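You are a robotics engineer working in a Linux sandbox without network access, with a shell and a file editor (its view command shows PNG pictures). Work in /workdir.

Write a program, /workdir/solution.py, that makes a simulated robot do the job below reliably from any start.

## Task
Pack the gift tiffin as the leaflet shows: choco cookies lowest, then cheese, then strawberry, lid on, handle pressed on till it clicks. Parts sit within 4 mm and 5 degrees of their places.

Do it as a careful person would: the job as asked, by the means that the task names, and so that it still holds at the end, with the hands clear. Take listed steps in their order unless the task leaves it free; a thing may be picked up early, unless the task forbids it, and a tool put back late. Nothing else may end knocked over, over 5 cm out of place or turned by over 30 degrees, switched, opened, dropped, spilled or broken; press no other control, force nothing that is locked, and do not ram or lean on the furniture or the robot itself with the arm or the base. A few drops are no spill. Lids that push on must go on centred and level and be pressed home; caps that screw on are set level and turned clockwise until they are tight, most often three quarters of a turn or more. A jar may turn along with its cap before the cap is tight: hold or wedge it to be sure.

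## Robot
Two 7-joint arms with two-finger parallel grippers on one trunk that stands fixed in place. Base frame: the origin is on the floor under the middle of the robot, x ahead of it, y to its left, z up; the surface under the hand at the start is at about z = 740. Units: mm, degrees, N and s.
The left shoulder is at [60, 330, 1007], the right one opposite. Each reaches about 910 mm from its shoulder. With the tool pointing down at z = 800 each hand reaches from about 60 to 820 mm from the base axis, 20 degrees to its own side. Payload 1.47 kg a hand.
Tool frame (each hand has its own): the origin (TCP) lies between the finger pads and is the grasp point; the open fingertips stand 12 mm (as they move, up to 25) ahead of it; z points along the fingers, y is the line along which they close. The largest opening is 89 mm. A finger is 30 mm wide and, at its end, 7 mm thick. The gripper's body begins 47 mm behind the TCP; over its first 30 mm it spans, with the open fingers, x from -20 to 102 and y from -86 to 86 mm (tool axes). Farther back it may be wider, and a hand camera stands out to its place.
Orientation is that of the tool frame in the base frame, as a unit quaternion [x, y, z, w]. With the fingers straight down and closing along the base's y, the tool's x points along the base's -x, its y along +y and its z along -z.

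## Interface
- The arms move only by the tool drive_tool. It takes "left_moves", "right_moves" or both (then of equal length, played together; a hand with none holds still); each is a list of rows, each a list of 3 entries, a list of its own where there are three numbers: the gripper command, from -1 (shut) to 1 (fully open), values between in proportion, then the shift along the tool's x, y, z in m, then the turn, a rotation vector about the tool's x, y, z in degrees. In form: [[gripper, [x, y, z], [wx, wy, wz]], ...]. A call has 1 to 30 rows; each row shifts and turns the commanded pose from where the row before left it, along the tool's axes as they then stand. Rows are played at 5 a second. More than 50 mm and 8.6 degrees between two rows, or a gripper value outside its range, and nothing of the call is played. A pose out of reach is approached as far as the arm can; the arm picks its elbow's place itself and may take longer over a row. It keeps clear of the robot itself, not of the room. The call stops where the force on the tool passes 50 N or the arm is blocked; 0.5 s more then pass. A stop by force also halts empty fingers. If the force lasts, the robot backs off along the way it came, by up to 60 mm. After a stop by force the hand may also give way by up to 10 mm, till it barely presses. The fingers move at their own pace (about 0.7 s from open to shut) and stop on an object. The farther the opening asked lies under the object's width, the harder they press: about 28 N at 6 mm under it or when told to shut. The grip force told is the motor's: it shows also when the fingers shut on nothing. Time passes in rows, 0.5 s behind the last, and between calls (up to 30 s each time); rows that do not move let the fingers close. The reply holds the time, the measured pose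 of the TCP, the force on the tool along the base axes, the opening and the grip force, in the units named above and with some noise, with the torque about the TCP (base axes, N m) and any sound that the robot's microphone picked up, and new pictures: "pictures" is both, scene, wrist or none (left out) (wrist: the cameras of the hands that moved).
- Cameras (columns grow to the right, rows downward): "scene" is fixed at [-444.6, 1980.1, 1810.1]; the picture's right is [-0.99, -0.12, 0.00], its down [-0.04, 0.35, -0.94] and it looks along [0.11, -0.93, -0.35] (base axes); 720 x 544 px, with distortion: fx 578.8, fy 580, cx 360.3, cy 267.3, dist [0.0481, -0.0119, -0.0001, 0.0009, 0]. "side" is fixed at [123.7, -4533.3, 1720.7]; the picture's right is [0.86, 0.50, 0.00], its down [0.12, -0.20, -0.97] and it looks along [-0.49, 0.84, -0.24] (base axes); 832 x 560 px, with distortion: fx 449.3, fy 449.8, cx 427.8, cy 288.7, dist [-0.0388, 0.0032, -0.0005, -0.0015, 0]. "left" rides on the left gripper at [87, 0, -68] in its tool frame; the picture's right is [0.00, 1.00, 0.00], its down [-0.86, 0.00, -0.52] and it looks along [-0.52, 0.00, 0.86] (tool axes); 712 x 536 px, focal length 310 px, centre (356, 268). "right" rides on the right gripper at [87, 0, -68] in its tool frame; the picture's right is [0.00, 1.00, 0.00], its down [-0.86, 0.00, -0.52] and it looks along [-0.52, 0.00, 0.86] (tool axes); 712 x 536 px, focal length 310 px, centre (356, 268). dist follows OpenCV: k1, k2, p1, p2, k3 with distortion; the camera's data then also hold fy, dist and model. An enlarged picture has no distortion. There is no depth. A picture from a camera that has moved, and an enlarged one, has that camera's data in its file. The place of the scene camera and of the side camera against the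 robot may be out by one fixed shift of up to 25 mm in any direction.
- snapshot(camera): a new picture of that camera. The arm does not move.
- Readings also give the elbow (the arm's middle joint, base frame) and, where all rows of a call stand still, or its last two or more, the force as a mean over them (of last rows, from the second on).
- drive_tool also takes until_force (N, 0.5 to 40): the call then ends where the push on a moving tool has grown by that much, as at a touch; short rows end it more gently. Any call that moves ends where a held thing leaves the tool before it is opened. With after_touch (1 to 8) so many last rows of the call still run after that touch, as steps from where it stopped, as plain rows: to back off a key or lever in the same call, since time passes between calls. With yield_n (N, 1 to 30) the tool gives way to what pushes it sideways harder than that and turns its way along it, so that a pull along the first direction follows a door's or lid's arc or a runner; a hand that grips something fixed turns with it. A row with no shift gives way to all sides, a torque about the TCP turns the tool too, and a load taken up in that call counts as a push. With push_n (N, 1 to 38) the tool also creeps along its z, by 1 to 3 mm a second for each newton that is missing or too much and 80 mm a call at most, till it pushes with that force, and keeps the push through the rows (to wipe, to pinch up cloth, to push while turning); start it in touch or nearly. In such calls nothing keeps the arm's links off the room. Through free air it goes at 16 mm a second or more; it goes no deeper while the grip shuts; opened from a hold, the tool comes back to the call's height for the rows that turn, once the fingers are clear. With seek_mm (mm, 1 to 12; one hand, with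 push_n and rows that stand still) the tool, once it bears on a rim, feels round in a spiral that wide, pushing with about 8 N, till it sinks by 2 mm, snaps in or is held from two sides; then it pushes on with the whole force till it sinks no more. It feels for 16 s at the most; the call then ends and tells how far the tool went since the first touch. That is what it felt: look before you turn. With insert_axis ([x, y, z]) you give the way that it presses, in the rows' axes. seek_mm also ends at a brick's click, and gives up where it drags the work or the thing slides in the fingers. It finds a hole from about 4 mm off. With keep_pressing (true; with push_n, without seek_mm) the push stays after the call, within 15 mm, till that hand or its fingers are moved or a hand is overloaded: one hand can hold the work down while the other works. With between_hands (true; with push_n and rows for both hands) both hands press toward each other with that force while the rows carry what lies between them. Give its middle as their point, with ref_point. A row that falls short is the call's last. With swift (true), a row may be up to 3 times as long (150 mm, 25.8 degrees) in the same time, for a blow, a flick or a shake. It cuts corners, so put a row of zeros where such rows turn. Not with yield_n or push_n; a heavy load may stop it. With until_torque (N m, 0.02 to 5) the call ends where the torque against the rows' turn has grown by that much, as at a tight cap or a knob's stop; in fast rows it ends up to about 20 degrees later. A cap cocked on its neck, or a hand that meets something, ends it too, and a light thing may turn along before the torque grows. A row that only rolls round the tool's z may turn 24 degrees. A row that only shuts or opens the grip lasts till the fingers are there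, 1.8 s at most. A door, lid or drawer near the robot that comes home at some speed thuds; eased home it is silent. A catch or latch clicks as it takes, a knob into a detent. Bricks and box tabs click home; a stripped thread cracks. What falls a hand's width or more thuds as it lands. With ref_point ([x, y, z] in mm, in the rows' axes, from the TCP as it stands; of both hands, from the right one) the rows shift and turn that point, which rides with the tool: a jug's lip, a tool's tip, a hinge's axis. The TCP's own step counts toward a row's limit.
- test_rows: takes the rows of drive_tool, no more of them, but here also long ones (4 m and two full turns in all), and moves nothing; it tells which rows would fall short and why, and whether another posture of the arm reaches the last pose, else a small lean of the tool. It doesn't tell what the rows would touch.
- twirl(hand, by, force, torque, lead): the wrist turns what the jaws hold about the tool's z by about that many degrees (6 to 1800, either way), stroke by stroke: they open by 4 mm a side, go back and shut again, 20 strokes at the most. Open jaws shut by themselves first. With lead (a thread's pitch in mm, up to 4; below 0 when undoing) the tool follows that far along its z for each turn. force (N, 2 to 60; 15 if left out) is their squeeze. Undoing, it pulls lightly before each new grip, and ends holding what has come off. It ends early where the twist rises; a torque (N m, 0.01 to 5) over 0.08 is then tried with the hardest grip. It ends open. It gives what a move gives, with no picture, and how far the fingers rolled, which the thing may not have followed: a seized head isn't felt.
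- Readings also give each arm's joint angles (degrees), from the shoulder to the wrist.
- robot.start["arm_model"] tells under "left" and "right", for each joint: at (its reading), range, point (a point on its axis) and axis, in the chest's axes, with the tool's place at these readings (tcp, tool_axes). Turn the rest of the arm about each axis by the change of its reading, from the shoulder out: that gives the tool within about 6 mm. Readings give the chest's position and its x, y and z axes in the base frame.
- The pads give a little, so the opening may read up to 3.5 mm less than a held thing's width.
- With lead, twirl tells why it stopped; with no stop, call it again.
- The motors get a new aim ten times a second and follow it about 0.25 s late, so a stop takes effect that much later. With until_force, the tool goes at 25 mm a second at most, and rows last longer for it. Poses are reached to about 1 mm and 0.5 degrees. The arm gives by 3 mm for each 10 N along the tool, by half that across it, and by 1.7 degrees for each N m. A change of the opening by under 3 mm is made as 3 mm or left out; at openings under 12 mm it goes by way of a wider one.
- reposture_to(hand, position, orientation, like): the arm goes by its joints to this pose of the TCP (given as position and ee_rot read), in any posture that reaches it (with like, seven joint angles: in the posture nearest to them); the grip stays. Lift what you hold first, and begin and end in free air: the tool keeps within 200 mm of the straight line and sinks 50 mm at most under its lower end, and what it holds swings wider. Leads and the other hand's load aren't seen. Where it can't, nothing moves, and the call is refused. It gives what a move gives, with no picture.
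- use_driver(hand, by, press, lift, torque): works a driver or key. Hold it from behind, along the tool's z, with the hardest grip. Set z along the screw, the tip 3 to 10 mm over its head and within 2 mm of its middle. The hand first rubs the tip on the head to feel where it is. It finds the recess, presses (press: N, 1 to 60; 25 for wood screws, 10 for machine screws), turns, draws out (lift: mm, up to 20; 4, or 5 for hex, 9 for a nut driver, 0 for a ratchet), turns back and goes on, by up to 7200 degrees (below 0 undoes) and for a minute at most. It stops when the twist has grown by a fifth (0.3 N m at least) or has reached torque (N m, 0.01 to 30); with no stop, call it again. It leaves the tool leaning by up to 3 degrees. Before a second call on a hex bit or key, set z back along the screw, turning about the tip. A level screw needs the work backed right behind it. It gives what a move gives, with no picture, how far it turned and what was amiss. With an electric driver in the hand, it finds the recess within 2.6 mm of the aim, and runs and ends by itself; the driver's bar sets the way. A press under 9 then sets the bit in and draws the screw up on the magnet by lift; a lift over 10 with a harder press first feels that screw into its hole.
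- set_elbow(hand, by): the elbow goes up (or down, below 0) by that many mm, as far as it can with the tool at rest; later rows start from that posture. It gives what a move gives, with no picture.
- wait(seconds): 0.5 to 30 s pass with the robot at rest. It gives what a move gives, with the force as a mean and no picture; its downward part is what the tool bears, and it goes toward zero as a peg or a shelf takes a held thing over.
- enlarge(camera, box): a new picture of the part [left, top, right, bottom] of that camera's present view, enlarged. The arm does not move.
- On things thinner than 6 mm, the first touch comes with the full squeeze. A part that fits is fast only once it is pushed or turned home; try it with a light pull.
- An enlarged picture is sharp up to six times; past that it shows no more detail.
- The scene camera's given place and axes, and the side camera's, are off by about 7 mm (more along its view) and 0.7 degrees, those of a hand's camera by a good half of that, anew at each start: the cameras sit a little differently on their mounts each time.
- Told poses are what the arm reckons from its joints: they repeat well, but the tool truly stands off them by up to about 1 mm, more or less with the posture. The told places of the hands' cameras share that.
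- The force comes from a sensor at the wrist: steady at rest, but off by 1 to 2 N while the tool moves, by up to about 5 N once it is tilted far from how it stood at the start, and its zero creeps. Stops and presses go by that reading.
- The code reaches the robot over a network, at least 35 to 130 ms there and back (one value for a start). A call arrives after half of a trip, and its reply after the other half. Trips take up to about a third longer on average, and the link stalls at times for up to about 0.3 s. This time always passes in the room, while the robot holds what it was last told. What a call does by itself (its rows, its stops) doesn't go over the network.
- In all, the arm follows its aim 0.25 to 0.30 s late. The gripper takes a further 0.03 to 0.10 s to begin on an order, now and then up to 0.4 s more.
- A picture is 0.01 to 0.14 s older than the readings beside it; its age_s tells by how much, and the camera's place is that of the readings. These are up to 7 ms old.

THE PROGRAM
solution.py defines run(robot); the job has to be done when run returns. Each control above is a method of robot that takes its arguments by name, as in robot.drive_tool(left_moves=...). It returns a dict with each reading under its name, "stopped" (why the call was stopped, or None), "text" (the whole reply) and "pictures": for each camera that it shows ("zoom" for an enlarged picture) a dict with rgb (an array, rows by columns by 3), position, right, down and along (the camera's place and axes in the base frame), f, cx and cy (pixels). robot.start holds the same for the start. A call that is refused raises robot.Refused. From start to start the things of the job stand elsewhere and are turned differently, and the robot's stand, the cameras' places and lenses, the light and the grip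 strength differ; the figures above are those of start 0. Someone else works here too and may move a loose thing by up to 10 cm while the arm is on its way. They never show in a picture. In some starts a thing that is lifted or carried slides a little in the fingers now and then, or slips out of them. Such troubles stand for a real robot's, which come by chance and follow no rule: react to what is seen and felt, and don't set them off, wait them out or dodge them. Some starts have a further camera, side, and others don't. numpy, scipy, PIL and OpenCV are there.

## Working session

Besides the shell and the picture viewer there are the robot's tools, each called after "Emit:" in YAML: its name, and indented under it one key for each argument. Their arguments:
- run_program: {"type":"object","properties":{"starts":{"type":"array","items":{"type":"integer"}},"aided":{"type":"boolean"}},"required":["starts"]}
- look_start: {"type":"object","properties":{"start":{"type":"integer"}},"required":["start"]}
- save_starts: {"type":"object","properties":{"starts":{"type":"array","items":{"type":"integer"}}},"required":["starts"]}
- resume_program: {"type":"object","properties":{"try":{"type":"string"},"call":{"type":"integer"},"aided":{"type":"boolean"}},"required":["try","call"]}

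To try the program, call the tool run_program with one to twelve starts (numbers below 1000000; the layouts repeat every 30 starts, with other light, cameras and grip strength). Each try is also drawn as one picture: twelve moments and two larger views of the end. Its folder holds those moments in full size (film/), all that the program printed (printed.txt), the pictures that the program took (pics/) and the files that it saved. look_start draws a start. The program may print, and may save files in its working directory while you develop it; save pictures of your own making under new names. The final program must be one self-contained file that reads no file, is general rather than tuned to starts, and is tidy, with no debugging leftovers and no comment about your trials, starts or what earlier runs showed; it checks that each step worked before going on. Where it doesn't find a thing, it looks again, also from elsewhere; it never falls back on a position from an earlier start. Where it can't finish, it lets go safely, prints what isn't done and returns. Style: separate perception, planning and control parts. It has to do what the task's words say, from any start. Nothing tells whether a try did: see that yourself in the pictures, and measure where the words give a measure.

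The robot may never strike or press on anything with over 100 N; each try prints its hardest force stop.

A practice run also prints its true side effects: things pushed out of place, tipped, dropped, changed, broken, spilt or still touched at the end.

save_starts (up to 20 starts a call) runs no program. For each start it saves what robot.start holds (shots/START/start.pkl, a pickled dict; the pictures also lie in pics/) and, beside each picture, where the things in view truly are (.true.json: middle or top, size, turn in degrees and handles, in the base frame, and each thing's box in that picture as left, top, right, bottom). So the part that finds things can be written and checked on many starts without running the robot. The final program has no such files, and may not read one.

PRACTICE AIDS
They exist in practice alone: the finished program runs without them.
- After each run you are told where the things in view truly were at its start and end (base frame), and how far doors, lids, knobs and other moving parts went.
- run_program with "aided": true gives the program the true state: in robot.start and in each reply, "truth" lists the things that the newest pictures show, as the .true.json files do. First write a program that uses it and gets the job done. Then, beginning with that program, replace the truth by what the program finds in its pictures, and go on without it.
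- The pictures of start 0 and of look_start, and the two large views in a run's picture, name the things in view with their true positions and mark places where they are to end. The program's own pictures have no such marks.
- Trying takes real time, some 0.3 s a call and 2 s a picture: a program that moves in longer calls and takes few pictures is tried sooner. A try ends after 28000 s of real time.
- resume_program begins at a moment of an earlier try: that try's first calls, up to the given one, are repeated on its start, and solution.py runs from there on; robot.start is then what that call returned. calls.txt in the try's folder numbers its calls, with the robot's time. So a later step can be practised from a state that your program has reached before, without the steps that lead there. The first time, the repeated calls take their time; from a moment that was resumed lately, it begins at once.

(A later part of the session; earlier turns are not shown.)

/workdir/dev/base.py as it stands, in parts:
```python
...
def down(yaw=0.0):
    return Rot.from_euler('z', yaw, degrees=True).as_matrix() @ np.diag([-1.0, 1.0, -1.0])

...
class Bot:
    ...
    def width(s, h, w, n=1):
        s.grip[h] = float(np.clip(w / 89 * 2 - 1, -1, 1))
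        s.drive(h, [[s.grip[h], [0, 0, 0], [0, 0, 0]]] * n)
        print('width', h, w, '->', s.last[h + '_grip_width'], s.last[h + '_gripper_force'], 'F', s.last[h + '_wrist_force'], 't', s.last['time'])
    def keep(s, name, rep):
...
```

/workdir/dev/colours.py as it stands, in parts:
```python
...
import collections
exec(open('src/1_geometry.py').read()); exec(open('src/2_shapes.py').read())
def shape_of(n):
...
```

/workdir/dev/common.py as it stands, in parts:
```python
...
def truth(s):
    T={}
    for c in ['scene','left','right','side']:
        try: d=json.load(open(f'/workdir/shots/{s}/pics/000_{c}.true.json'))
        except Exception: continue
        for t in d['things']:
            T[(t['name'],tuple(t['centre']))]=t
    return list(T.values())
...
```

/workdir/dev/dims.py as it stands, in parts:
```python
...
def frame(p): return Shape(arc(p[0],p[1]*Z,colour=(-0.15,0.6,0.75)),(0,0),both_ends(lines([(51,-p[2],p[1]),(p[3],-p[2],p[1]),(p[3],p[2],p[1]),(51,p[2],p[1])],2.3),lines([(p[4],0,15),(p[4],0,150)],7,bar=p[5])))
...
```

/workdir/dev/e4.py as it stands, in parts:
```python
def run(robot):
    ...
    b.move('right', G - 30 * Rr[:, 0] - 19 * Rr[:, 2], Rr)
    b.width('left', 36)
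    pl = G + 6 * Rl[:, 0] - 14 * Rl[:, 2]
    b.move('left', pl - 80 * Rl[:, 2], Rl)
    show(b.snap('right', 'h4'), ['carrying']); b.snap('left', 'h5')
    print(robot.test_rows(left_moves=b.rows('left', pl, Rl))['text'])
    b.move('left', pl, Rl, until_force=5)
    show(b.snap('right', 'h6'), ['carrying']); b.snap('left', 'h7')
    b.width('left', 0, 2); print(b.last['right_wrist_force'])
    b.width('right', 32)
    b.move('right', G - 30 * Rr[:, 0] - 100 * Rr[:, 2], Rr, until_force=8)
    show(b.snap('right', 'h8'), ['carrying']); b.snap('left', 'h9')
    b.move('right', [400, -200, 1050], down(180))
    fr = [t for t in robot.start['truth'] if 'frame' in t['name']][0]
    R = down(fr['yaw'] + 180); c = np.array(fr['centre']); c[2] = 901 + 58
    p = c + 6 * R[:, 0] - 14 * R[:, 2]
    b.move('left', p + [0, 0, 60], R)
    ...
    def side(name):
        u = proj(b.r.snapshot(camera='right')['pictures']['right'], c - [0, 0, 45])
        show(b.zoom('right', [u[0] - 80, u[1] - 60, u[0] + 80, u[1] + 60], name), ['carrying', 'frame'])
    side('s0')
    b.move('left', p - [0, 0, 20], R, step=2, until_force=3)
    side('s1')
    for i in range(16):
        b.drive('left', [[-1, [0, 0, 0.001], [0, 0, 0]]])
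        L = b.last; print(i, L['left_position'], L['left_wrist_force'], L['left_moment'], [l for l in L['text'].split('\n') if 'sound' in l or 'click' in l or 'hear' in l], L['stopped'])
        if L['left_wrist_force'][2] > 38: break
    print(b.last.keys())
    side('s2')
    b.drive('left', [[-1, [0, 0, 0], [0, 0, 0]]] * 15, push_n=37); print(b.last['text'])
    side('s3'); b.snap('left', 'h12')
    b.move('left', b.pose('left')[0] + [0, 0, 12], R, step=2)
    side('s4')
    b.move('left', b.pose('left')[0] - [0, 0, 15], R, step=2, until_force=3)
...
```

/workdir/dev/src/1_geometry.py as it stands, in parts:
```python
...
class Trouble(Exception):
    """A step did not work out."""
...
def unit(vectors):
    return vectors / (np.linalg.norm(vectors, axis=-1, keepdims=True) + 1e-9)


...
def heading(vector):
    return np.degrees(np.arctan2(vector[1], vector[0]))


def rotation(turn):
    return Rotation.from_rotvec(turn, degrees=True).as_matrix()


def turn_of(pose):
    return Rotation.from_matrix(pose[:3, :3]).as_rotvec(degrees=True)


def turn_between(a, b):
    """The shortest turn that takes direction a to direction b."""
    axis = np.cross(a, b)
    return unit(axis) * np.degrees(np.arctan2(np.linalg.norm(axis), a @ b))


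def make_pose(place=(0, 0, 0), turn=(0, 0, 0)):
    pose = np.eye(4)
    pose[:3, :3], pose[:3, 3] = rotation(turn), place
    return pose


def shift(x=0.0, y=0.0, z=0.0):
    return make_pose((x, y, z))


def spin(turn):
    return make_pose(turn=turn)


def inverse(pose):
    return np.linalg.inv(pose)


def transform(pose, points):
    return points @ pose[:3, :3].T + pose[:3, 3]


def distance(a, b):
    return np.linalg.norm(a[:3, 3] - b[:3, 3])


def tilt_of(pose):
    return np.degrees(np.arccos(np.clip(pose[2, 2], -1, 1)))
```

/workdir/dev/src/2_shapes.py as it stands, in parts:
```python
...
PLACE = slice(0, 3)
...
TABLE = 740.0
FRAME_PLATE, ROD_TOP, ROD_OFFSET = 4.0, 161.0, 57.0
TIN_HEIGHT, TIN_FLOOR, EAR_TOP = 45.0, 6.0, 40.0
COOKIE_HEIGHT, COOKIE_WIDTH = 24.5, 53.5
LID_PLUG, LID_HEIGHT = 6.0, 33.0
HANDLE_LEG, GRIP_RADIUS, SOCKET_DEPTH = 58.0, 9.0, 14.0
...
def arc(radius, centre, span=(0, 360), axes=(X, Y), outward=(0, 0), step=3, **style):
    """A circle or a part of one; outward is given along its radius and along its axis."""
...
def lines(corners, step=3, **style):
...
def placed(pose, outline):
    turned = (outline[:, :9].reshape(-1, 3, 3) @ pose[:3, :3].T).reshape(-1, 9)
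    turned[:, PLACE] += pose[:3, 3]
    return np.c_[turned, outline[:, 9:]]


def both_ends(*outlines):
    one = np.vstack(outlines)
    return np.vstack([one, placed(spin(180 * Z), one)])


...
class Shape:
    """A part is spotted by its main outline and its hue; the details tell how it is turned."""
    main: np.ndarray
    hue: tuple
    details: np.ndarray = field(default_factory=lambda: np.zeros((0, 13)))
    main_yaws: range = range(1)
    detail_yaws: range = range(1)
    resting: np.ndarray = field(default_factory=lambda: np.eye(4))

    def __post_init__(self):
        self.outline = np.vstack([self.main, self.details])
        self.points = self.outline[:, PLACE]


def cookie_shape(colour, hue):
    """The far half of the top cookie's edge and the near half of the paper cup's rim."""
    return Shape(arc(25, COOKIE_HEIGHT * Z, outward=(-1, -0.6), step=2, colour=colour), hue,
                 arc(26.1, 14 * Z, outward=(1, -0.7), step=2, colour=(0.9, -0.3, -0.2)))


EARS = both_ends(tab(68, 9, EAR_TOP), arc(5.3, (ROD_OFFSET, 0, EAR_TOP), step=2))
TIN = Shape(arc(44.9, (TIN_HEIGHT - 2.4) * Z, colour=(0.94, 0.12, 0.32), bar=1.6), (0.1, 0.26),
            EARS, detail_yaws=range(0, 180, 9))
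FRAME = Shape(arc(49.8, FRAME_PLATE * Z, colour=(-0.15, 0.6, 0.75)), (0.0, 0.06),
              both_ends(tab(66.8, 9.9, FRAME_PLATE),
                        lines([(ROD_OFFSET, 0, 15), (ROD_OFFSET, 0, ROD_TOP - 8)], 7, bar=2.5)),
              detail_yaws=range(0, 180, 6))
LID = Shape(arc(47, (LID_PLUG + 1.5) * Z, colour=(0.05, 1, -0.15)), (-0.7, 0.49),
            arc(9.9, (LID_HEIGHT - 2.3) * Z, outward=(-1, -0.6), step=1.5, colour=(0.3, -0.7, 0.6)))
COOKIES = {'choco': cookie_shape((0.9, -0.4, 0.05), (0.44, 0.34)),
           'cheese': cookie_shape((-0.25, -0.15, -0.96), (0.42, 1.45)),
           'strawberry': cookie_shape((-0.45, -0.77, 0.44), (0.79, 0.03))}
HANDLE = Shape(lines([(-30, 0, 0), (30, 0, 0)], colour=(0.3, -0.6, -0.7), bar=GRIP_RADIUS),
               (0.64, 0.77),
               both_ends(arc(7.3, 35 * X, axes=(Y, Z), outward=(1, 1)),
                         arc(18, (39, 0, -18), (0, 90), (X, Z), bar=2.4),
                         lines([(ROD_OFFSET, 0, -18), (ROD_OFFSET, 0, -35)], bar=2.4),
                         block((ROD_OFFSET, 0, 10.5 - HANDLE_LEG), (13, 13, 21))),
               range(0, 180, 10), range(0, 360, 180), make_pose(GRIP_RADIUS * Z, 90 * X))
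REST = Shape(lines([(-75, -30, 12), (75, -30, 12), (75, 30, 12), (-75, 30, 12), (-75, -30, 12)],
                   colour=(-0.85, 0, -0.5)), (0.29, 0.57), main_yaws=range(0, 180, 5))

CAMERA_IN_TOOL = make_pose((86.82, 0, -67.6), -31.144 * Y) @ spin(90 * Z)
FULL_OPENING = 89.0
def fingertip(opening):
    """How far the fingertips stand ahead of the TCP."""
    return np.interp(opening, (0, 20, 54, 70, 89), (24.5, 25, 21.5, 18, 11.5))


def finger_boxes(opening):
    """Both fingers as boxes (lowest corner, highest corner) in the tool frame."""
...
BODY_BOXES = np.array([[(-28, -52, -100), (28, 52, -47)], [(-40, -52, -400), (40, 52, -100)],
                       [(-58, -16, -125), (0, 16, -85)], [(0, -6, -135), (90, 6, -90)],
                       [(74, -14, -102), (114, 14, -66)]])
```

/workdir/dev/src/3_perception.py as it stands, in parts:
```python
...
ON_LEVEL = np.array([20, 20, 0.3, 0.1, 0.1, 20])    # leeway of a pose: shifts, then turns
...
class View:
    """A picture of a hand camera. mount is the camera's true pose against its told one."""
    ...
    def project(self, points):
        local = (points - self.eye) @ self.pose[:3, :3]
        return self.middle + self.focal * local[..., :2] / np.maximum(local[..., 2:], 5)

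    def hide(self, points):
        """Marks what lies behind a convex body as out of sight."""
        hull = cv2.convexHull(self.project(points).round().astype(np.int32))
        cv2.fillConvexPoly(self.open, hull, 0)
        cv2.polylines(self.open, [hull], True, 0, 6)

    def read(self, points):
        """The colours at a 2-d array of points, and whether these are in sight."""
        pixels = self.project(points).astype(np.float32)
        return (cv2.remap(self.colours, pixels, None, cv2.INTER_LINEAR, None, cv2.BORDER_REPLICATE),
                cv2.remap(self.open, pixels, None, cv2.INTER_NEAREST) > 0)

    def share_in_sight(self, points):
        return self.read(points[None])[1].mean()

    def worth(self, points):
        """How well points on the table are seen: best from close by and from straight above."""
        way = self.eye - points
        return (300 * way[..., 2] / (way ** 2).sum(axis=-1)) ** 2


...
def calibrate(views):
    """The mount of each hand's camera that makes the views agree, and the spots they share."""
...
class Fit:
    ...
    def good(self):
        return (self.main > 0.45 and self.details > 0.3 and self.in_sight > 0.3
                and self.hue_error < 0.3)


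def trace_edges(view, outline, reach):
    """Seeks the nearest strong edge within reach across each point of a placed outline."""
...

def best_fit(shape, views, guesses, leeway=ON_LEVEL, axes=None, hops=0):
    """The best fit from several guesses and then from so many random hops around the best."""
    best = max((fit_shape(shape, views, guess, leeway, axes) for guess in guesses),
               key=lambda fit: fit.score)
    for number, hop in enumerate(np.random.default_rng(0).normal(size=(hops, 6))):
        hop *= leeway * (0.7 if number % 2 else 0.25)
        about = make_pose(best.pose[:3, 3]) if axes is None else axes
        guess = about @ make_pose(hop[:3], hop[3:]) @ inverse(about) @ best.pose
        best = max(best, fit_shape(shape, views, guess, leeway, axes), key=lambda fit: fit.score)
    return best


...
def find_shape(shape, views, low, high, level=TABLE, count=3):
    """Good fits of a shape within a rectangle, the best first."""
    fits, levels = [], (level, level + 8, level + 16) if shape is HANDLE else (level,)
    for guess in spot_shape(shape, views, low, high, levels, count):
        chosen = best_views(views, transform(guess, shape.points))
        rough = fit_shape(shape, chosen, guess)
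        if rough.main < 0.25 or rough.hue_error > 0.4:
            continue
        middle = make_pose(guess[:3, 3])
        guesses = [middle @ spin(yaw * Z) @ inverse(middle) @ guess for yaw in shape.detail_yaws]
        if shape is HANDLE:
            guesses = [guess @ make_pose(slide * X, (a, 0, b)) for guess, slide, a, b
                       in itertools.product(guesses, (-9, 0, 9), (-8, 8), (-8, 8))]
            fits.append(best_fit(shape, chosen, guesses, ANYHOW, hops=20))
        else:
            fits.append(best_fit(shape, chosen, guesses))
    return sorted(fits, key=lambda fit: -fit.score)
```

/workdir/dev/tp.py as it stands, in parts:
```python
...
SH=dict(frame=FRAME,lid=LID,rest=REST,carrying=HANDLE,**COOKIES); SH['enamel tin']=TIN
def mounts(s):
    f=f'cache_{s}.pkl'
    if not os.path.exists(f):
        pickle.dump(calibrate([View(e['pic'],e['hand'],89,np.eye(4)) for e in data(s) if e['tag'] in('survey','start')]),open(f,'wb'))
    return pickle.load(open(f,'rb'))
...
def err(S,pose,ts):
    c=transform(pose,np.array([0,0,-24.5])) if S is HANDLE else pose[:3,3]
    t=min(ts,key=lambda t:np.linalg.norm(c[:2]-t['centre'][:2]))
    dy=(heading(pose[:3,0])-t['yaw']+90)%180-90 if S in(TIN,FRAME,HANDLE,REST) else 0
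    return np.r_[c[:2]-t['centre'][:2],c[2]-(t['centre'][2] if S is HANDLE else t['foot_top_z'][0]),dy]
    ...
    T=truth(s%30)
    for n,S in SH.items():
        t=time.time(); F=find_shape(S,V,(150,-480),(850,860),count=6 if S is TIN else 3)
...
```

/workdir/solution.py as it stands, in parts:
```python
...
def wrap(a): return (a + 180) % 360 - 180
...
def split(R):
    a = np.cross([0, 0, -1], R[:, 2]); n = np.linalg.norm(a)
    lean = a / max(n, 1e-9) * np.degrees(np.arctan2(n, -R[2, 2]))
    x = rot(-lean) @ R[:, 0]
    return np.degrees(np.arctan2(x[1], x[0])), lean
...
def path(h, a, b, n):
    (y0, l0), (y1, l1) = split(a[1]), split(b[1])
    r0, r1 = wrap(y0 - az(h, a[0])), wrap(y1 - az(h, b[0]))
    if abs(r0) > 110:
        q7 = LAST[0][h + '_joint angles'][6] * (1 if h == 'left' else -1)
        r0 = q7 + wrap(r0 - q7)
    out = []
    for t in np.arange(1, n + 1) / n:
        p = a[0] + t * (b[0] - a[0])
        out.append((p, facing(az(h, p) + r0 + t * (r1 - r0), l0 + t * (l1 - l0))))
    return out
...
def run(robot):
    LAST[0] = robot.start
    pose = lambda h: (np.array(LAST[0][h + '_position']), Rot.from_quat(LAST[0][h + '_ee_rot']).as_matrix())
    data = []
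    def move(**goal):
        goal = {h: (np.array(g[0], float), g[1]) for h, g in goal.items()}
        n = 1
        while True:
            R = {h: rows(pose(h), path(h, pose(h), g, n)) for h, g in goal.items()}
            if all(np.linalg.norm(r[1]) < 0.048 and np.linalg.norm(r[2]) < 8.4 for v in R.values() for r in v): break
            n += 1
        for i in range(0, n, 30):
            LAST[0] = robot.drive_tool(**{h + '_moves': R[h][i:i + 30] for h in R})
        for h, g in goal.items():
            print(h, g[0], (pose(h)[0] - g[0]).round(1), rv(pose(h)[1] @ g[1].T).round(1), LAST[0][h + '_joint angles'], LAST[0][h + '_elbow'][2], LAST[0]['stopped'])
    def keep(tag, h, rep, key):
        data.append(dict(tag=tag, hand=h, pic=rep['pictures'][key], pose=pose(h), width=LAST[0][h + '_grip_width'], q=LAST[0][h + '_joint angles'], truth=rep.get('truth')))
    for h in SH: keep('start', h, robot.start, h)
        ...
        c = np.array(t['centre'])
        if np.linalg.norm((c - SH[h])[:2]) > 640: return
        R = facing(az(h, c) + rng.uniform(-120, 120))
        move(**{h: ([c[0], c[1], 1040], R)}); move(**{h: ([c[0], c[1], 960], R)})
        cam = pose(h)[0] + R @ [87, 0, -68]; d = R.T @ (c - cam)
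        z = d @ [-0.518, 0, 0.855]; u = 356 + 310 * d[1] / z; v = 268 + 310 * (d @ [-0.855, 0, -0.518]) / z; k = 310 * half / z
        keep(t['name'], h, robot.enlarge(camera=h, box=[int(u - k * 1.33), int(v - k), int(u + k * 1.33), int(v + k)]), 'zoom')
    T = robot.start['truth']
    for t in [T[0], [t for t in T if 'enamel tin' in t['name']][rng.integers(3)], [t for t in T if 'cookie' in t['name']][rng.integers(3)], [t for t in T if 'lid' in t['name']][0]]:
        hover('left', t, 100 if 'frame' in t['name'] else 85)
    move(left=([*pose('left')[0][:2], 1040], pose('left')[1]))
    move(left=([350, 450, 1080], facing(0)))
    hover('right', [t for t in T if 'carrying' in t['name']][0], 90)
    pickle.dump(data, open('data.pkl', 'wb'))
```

View /workdir/dev/a.png

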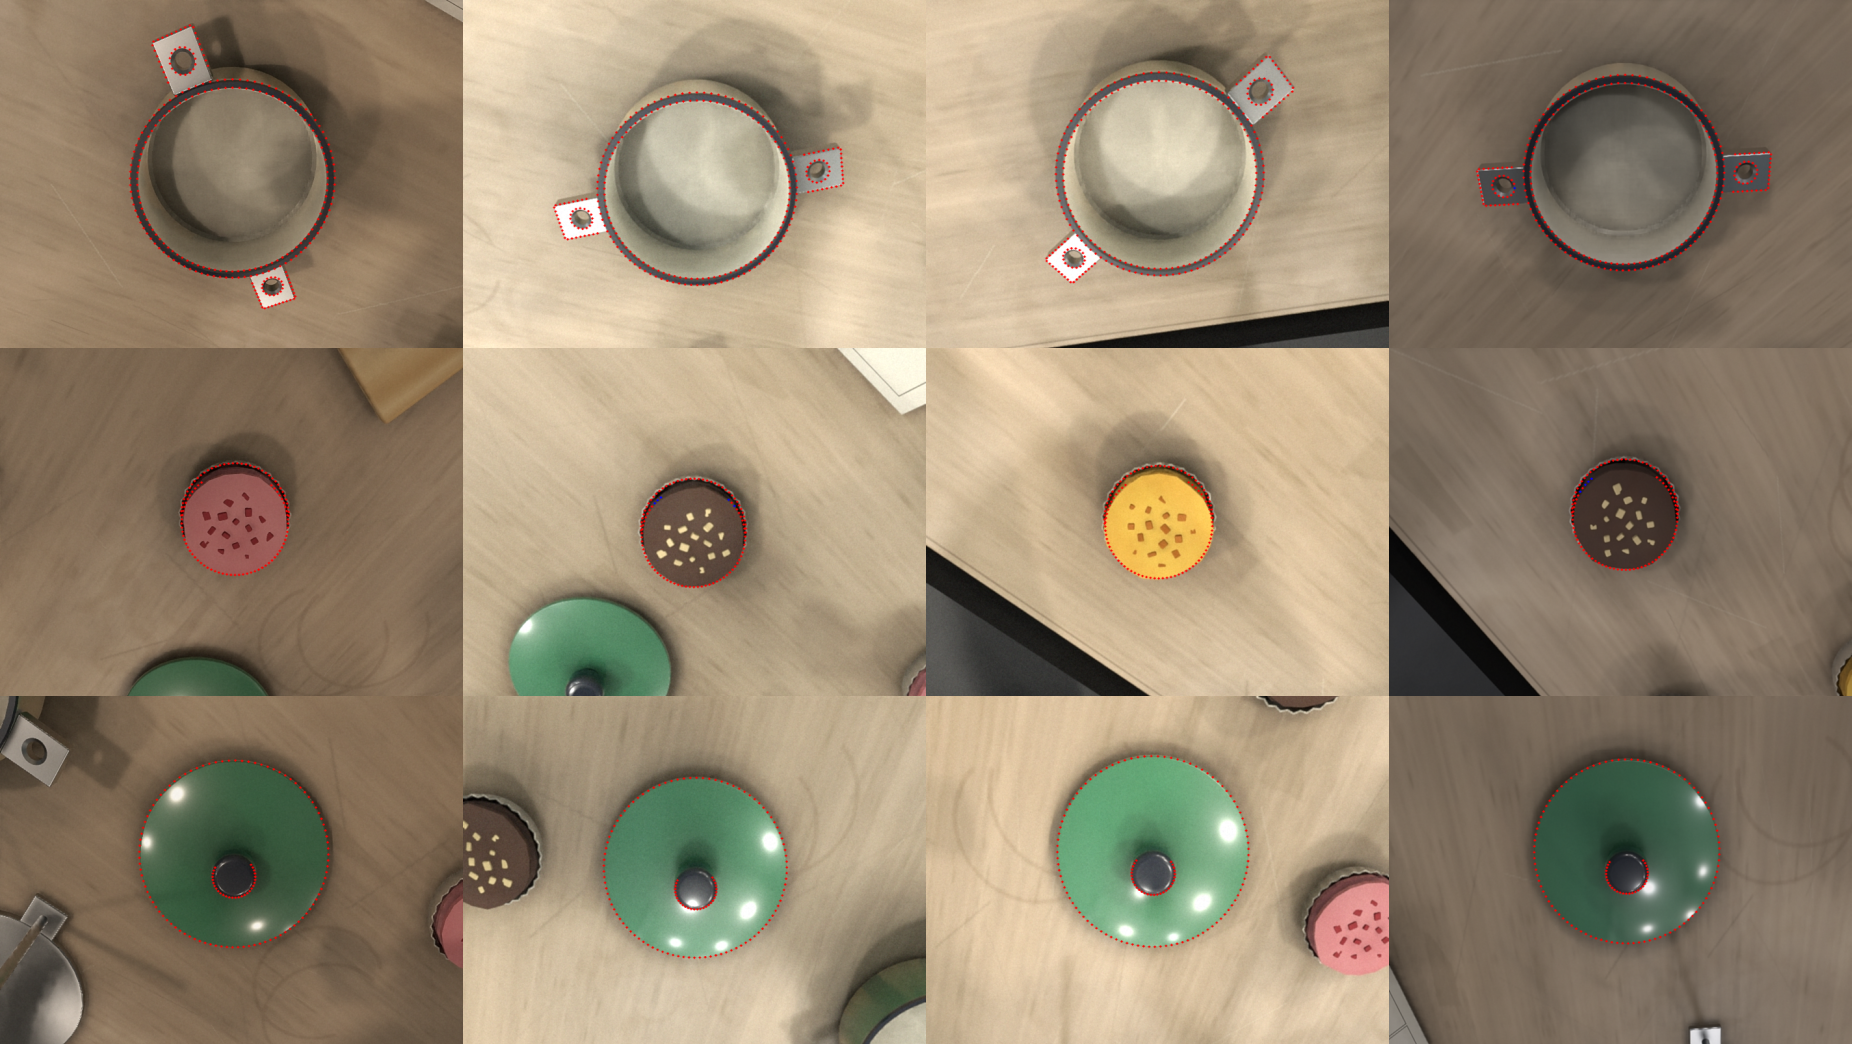

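```bash
cd /workdir/dev; python - <<'EOF'
s=open('src/2_shapes.py').read()
s=s.replace("arc(7.3, 35 * X","arc(7, 34.3 * X").replace("arc(18, (39, 0, -18), (0, 90), (X, Z), bar=2.4)","arc(19, (38, 0, -19), (0, 90), (X, Z), bar=2.1)")
s=s.replace("(ROD_OFFSET, 0, -18), (ROD_OFFSET, 0, -35)], bar=2.4","(ROD_OFFSET, 0, -19), (ROD_OFFSET, 0, -35)], bar=2.1").replace("(13, 13, 21)","(12.4, 12.4, 20.6)")
s=s.replace("outward=(-1, -0.6)","outward=(-1, -0.75)")
open('src/2_shapes.py','w').write(s)
s=open('tp.py').read()
s=s[:s.index("    for n,S in SH.items():")]+'''    out=''; t=time.time()
    for n,S in SH.items():
        F=find_shape(S,V,(150,-480),(850,860),count=5 if S is TIN else 2); k=3 if S is TIN else 1
        out+=' | '+n[:5]
        for i,f in enumerate(F): out+=(' %.1f(%.2f %.2f %.2f)' if i<k else ' x%.0f(%.2f %.2f %.2f)')%(np.abs(err(S,f.pose,[t for t in T if n in t['name']])).max(),f.main,f.details,f.hue_error)
        if len(F)<k: out+=' MISSING'
    print(s,'%.0fs'%(time.time()-t),out.replace('0.','.'))
'''
open('tp.py','w').write(s)
EOF
(python tp.py 30 31 32 33 34 35 > o1 &  python tp.py 36 37 38 39 40 41 >o2; wait); cat o1 o2
cat > tl.py <<'EOF'
from tp import *
ims=[]
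for s in range(30,42):
    M,c=mounts(s); t=[t for t in truth(s%30) if 'leaflet' in t['name']][0]
    q=(c-[*t['centre'][:2],740])@rotation((t['yaw']+90)*Z)
    k=(np.abs(q[:,0])<110)&(np.abs(q[:,1])<220)&(q[:,2]>15)
    q=q[k]; a=np.polyfit(q[:,2],q[:,0],1); ok=np.abs(np.polyval(a,q[:,2])-q[:,0])<4; q=q[ok]
    print(s,len(c),len(q),np.polyfit(q[:,2],q[:,0],1),np.percentile(q[:,1],[0,1,99,100]),q[:,2].max(), ((c[:,2]>790)&~k).sum())
EOF
python tl.py
```

```text
30 10s  | frame 1.2(.79 .83 .13) | lid 1.5(.87 .86 .06) | rest 1.2(.88 .88 .10) x40(.51 .51 .08) | carry 1.3(.92 .77 .08) x82(.67 .40 .30) | choco 1.7(.76 .89 .09) x1109(.53 .17 .34) | chees 2.6(.83 .79 .12) | straw 2.4(.90 .62 .09) | ename .6(.94 .77 .13) .6(.83 .77 .14) .6(.83 .77 .13) x369(.29 .50 .05) x726(.28 .49 .25)
31 10s  | frame 1.1(.80 .86 .01) | lid .8(.92 .96 .09) | rest 1.2(.91 .91 .07) x55(.47 .47 .05) | carry 2.0(.90 .81 .09) | choco .2(.79 .81 .10) | chees .7(.85 .82 .05) | straw .7(.93 .72 .05) | ename .4(.80 .68 .05) .8(.71 .64 .05) 1.4(.61 .61 .05)
32 10s  | frame 2.0(.78 .80 .05) | lid 1.5(.91 .91 .03) | rest 1.0(.91 .91 .04) x507(.34 .34 .26) | carry 1.3(.93 .74 .03) x119(.56 .34 .38) | choco 1.3(.71 .93 .06) | chees .6(.90 .76 .06) | straw .6(.91 .80 .00) | ename 1.6(.85 .73 .04) 1.1(.74 .73 .02) .6(.78 .65 .03) x361(.28 .52 .22)
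33 9s  | frame .2(.81 .88 .07) | lid .1(.97 .95 .14) | rest .3(.92 .92 .08) x48(.48 .48 .11) | carry 1.1(.89 .77 .13) | choco .8(.83 .92 .13) x144(.30 .28 .29) | chees .8(.89 .84 .07) | straw .8(.96 .81 .11) | ename .3(.94 .78 .07) .4(.86 .80 .09) .5(.76 .72 .06)
34 9s  | frame 1.2(.83 .86 .15) | lid .1(.95 .93 .17) | rest .5(.83 .83 .07) x1004(.36 .36 .31) | carry 1.1(.90 .82 .07) | choco .5(.72 .93 .11) | chees .4(.90 .81 .08) | straw .7(.97 .79 .12) | ename .1(.85 .76 .10) .4(.89 .70 .09) .1(.80 .71 .09) x334(.31 .61 .32)
35 10s  | frame .1(.79 .78 .04) | lid .5(.88 .91 .05) | rest .6(.82 .82 .04) x316(.56 .56 .25) | carry 1.0(.96 .83 .13) | choco .5(.88 .91 .06) x313(.33 .30 .31) | chees .9(.91 .87 .01) | straw .1(.96 .87 .05) | ename 1.0(.94 .83 .04) 1.5(.83 .75 .05) 1.4(.82 .72 .05)
36 11s  | frame .5(.76 .87 .06) | lid .2(.92 .90 .06) | rest .3(.93 .93 .06) x54(.44 .44 .02) | carry 1.3(.97 .82 .04) x108(.69 .31 .38) | choco 1.0(.72 .93 .01) x401(.27 .27 .23) | chees .8(.91 .80 .16) | straw .4(.88 .73 .03) | ename .3(.90 .77 .04) .6(.77 .76 .05) 1.2(.81 .71 .07) x361(.26 .47 .17)
37 11s  | frame .3(.86 .88 .05) | lid 1.1(.93 .90 .01) | rest .4(.89 .89 .04) x35(.50 .50 .03) | carry 1.1(.81 .76 .06) x111(.64 .37 .37) | choco 1.4(.75 .89 .02) x228(.30 .43 .17) | chees 1.1(.87 .69 .06) | straw .8(.95 .70 .03) | ename .9(.83 .75 .03) .9(.90 .68 .04) 1.3(.78 .72 .04) x360(.33 .61 .26) x285(.30 .49 .11)
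38 11s  | frame 1.9(.75 .89 .05) | lid .9(.92 .93 .07) | rest 1.1(.89 .89 .05) x40(.46 .46 .08) | carry 2.6(.88 .73 .08) | choco .2(.84 .79 .07) x589(.42 .33 .28) | chees .6(.88 .75 .03) | straw 1.3(.60 .76 .04) | ename 2.3(.88 .86 .02) 2.7(.68 .67 .04) 2.5(.66 .64 .03) x735(.26 .54 .36)
39 10s  | frame .7(.80 .91 .08) | lid 1.1(.95 .95 .08) | rest 1.3(.89 .89 .10) x43(.56 .56 .09) | carry .8(.90 .81 .07) x97(.59 .46 .37) | choco 1.0(.84 .89 .05) x248(.42 .49 .35) | chees .8(.87 .86 .12) | straw .6(.95 .86 .06) | ename 1.0(.96 .85 .07) .9(.95 .79 .07) 1.0(.84 .76 .08) x338(.27 .48 .18) x298(.25 .40 .01)
40 9s  | frame 1.0(.83 .86 .02) | lid .5(.87 .80 .03) | rest .4(.96 .96 .06) x47(.48 .48 .09) | carry .4(.91 .77 .11) | choco .3(.57 .96 .06) | chees .7(.86 .82 .01) | straw .5(.94 .66 .08) | ename .3(.82 .82 .05) .7(.75 .74 .03) .8(.57 .68 .03) x877(.31 .48 .23) x877(.27 .42 .37)
41 10s  | frame .9(.79 .81 .04) | lid .5(.92 .91 .10) | rest .6(.86 .86 .04) x135(.43 .43 .32) | carry .9(.92 .75 .12) x33(.54 .36 .38) | choco .6(.76 .82 .08) | chees .1(.93 .78 .06) | straw .3(.87 .84 .07) | ename 1.0(.89 .81 .03) 1.3(.77 .74 .03) 1.6(.70 .66 .05)
30 1019 312 [  0.58 -97.52] [-191.86 -184.21  194.01  204.62] 236.78548321303094 20
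31 1273 471 [   0.58 -101.24] [-191.64 -168.91  184.89  212.32] 225.32675646342125 39
32 1198 564 [  0.57 -98.13] [-200.78 -182.24  189.39  213.64] 258.3594682874116 32
33 942 211 [  0.58 -98.1 ] [-191.21 -190.33  195.87  198.01] 227.209537561156 26Traceback (most recent call last):
  File "/workdir/dev/tl.py", line 4, in <module>
    M,c=mounts(s); t=[t for t in truth(s%30) if 'leaflet' in t['name']][0]
                     ~~~~~~~~~~~~~~~~~~~~~~~~~~~~~~~~~~~~~~~~~~~~~~~~~~^^^
IndexError: list index out of range
```

```bash
cd /workdir/dev; python - <<'EOF'
s=open('src/2_shapes.py').read()
s=s.replace('''    resting: np.ndarray = field(default_factory=lambda: np.eye(4))

    def __post_init__(self):
        self.outline = np.vstack([self.main, self.details])
        self.points = self.outline[:, PLACE]
''','''    resting: np.ndarray = field(default_factory=lambda: np.eye(4))
    bulk: np.ndarray = field(default_factory=lambda: np.zeros((0, 13)))

    def __post_init__(self):
        self.outline = np.vstack([self.main, self.details])
        self.points = np.vstack([self.outline, self.bulk])[:, PLACE]
''')
s=s.replace("step=2, colour=(0.9, -0.3, -0.2)))","step=2, colour=(0.9, -0.3, -0.2)),\n                 bulk=arc(26, 0 * Z))")
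s=s.replace("EARS, detail_yaws=range(0, 180, 9))","EARS, detail_yaws=range(0, 180, 9), bulk=arc(45, 0 * Z))")
s=s.replace("COOKIES = {","LIDDED_TIN = Shape(placed(shift(z=TIN_HEIGHT - LID_PLUG), LID.main), LID.hue, EARS,\n                   detail_yaws=TIN.detail_yaws)\nCOOKIES = {")
s=s.replace("main_yaws=range(0, 180, 5))",'''main_yaws=range(0, 180, 5),
             bulk=both_ends(arc(3, (ROD_OFFSET, 0, 25)),
                            *(lines([(-75, y, 12), (75, y, 12)], 6) for y in range(3, 30, 6))))
RODS = both_ends(lines([(ROD_OFFSET, 0, 0), (ROD_OFFSET, 0, ROD_TOP + 2)], 4))[:, PLACE]''')
s=s.replace("TIN_HEIGHT, TIN_FLOOR, EAR_TOP = 45.0, 6.0, 40.0","TIN_HEIGHT, TIN_PITCH, TIN_FLOOR, TIN_WALL, EAR_TOP = 45.0, 45.0, 6.0, 42.7, 40.0")
open('src/2_shapes.py','w').write(s)
s=open('src/3_perception.py').read()
s=s.replace('''        return (self.main > 0.45 and self.details > 0.3 and self.in_sight > 0.3
                and self.hue_error < 0.3)''','''        return (self.main > 0.42 and self.score > 1.05 and self.in_sight > 0.3
                and self.hue_error < 0.3)''')
s=s.replace("    return sorted(fits, key=lambda fit: -fit.score)","    return sorted((fit for fit in fits if fit.good), key=lambda fit: -fit.score)")
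s+='''def find_leaflet(spots):
    """Points all over the leaflet, from the spots that lie on a board which leans back."""
    lean, width, height = 0.58, 430, 265
    spots = spots[(spots[:, 2] > TABLE + 30) & (spots[:, 2] < TABLE + height) & (spots[:, 0] > 400)]
    best = np.zeros((0, 2)), 0
    for yaw in np.arange(-45, 45, 0.5):
        local = (spots - TABLE * Z) @ rotation(yaw * Z)
        foot = local[:, 0] - lean * local[:, 2]
        counts, limits = np.histogram(foot, np.arange(300, 1200, 4))
        on_board = np.abs(foot - limits[counts.argmax()] - 2) < 4
        if on_board.sum() > len(best[0]):
            best = np.c_[foot, local[:, 1]][on_board], yaw
    if len(best[0]) < 30:
        return np.zeros((0, 3))
    foot, (right, left) = best[0][:, 0].mean(), np.percentile(best[0][:, 1], (1, 99))
    y, z = np.mgrid[min(right, left - width + 20):max(left, right + width - 20):10, 0:height + 6:10]
    board = np.c_[foot + lean * z.ravel(), y.ravel(), z.ravel()]
    return transform(make_pose(TABLE * Z, best[1] * Z), board)


def measure_held(shape, view, expected):
    """The fit of a part in the fingers, with its pose in the tool frame."""
    leeway = np.array([6, 1.5, 6, 6 if shape is HANDLE else 2, 10, 6 if shape is TIN else 1.5])
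    pads = view.tool @ shift(z=14)
    fit = best_fit(shape, [view], [view.tool @ expected], leeway, pads, hops=30)
    fit.pose = inverse(view.tool) @ fit.pose
    return fit


# ---- What stands where ----------------------------------------------------------------

WORK_AREA = (150, -520), (860, 880)
STRAY = 130


@dataclass(eq=False)
class Thing:
    name: str
    shape: Shape
    pose: np.ndarray = None
    level: float = TABLE

    @property
    def place(self):
        return self.pose[:3, 3]

    @property
    def points(self):
        return transform(self.pose, self.shape.points)


class Scene:
    """The things on the table. The carrier is known by whatever is uppermost on it."""

    def __init__(self):
        self.carrier = Thing('carrier', FRAME)
        self.tins = [Thing('tin', TIN) for _ in COOKIES]
        self.cookies = [Thing(f'{name} cookies', shape) for name, shape in COOKIES.items()]
        self.lid, self.handle = Thing('lid', LID), Thing('handle', HANDLE)
        self.rest = Thing('handle rest', REST)
        self.on_table = [self.carrier, *self.tins, *self.cookies, self.lid, self.handle, self.rest]
        self.leaflet = np.zeros((0, 3))

    def known(self):
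        return [thing for thing in self.on_table if thing.pose is not None]

    def obstacles(self, but=None):
        rods = transform(shift(z=TABLE - self.carrier.place[2]) @ self.carrier.pose, RODS)
        return np.vstack([self.leaflet, rods,
                          *(thing.points for thing in self.known() if thing is not but)])

    def locate(self, thing, views, anywhere=False):
        """Seeks a thing around its last place, or anywhere; tells whether it was found."""
        low, high = WORK_AREA if anywhere else (thing.place[:2] - STRAY, thing.place[:2] + STRAY)
        alike = [other.place[:2] for other in self.known()
                 if other is not thing and other.shape is thing.shape]
        for fit in find_shape(thing.shape, views, low, high, thing.level, 2 + len(alike)):
            if all(np.linalg.norm(fit.pose[:2, 3] - place) > 70 for place in alike):
                thing.pose = fit.pose
                return True
        return False

    def follow(self, thing, views):
        """Measures a thing anew, also if it has been moved; tells whether it was seen."""
        leeway = np.array([10, 10, 1, 1, 1, 10]) if thing.shape is HANDLE else ON_LEVEL
        fit = fit_shape(thing.shape, views, thing.pose, leeway)
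        if fit.good and fit.score > 1.3 and fit.details > 0.55:
            thing.pose = fit.pose
            return True
        return self.locate(thing, views)

    def refresh(self, view):
        """Notices things in plain sight that no longer stand where they did."""
        for thing in self.known():
            if view.share_in_sight(thing.points) > 0.9 and view.worth(thing.place) > 0.2:
                fit = fit_shape(thing.shape, [view], thing.pose)
                if not fit.good or distance(fit.pose, thing.pose) > 5:
                    self.locate(thing, [view])


'''
open('src/3_perception.py','w').write(s)
EOF
cat > src/4_planning.py <<'EOF'
# ======================================================================================
# Planning
# ======================================================================================

HANDS = ('left', 'right')
SHOULDERS = {'left': np.array([60.0, 330, 1007]), 'right': np.array([60.0, -330, 1007])}
ARM_BASES = np.vstack([arc(70, (*shoulder[:2], 1070), step=10)[:, PLACE]
                       for shoulder in SHOULDERS.values()])
WRIST_BEHIND, WRIST_ASIDE, WRIST_RANGE, ROLL_RANGE = 247, 76, (115, 638), 155
FINGERS_DOWN = spin(180 * X)


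def other_hand(hand):
    return HANDS[1 - HANDS.index(hand)]


def hand_pose(place, yaw, lean=(0, 0, 0)):
    """Fingers down with the camera standing out toward yaw, then leant by a turn."""
    return make_pose(place, lean) @ spin(yaw * Z) @ FINGERS_DOWN


def yaw_and_lean(pose):
    lean = turn_between(-Z, pose[:3, 2])
    return heading(rotation(-lean) @ pose[:3, 0]), lean


def wrist_roll(hand, pose):
    return wrap(yaw_and_lean(pose)[0] - heading(pose[:3, 3] - SHOULDERS[hand]))


def stretch(hand, pose):
    """The distance from the shoulder to the wrist."""
    x, y, z = transform(inverse(pose), SHOULDERS[hand])
    return np.hypot(np.hypot(x, y) - WRIST_ASIDE, z + WRIST_BEHIND)


def in_reach(hand, pose):
    return (abs(wrist_roll(hand, pose)) < ROLL_RANGE and WRIST_RANGE[0] < stretch(hand, pose)
            and stretch(hand, shift(z=70) @ pose) < WRIST_RANGE[1])


def drawn_in(hand, pose):
    """A pose in free air, moved toward the shoulder as far as it takes to reach it."""
    inward = unit((SHOULDERS[hand] - pose[:3, 3]) * (1, 1, 0))
    for _ in range(100):
        if stretch(hand, pose) > WRIST_RANGE[1] - 8:
            pose = make_pose(4 * inward) @ pose
    return pose


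def at_height(pose, z):
    return shift(z=z - pose[2, 3]) @ pose


def clearance(pose, opening, obstacles):
    """The room between the obstacles and the hand on its way along its fingers to a pose."""
    local = transform(inverse(pose), obstacles)
    local = local[np.abs(local[:, :2]).max(axis=1) < 170, None]
    low, high = np.vstack([finger_boxes(opening), BODY_BOXES]).transpose(1, 0, 2)
    return np.maximum(low - 1000 * Z - local, local - high).max(axis=2).min(initial=50)


SURVEY = [
    {'left': hand_pose((430, 450, 1100), -90), 'right': hand_pose((430, -60, 1100), 100)},
    {'left': hand_pose((540, 450, 1100), 0, -28 * Y), 'right': hand_pose((540, -50, 1100), 0, -28 * Y)},
    {'left': hand_pose((430, 400, 1100), 90), 'right': hand_pose((430, -170, 1100), -90)},
    {'left': hand_pose((480, 380, 1070), 0, -30 * X), 'right': hand_pose((480, -230, 1070), 0, 30 * X)},
    {'left': hand_pose((400, 330, 1080), 0), 'right': hand_pose((400, -150, 1080), 0)}]
PARKED = {'left': hand_pose((380, 560, 1100), 35), 'right': hand_pose((380, -560, 1100), -35)}
LOOKOUTS = [('left', (430, 250)), ('right', (430, -200)), ('left', (430, 620)),
            ('left', (620, 330)), ('right', (620, -150)), ('left', (300, 50))]
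HANDOVER = np.array([380.0, 0, 1040])


def lookout(hand, place):
    """A pose from which the camera looks straight down on the table around a place."""
    yaw = heading(np.subtract(place[:2], SHOULDERS[hand][:2]))
    camera = make_pose((max(place[0], 380), place[1], 1150), (yaw - 90) * Z) @ FINGERS_DOWN
    return drawn_in(hand, camera @ inverse(CAMERA_IN_TOOL))


def viewpoint(hand, pose, thing, height):
    """A pose turned like the given one from which the camera sees a thing past the load."""
    top = thing.level + thing.shape.main[0, 2]
    level = hand_pose((*thing.place[:2], max(height, top + 170)), yaw_and_lean(pose)[0])
    return drawn_in(hand, level @ shift(x=-52))


@dataclass
class Grip:
    """Openings: for coming down on a part, as asked to hold it, as read then, to let it go."""
    ready: float
    hold: float
    width: tuple
    release: float


def grip_for(shape):
    grips = {TIN: Grip(26, 0, (2, 9), 16), LID: Grip(44, 0, (16, 25), 34),
             HANDLE: Grip(30, 0, (14, 22), 30)}
    return grips.get(shape, Grip(70, COOKIE_WIDTH - 3.5, (51.3, 57), COOKIE_WIDTH + 3.5))


def handle_grasp(handle, along, roll, depth):
    """A grasp of the handle's grip. At roll 0 the fingers point the way of the legs."""
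    return handle @ make_pose(along * X, roll * X) @ shift(z=fingertip(18) - depth) @ FINGERS_DOWN


def grasps(thing, for_handover=False):
    """The poses in which a hand could take a thing from the table."""
    if thing.shape is TIN:
        wall = shift(y=TIN_WALL, z=TIN_HEIGHT - 27 + fingertip(5))
        return [thing.pose @ spin(side * Z) @ wall @ spin(flip * Z) @ FINGERS_DOWN
                for side in (0, 180) for flip in (0, 180)]
    if thing.shape is HANDLE:
        poses = []
        for handle in (thing.pose, thing.pose @ spin(180 * Z)):
            roll = np.degrees(np.arctan2(-handle[2, 1], handle[2, 2]))
            if roll > 0 or not for_handover:
                poses += [handle_grasp(handle, along, roll, 5.5)
                          for along in ((-29, 29) if for_handover else range(-36, 37, 9))]
        return poses
    height = 17.5 + fingertip(20) if thing.shape is LID else 12 + fingertip(COOKIE_WIDTH)
    return [thing.pose @ hand_pose(height * Z, yaw) for yaw in range(0, 360, 10)]


def choose(hand, poses, opening, obstacles, least=2.0):
    """Of the poses within reach, the one with the most room and the least wrist roll."""
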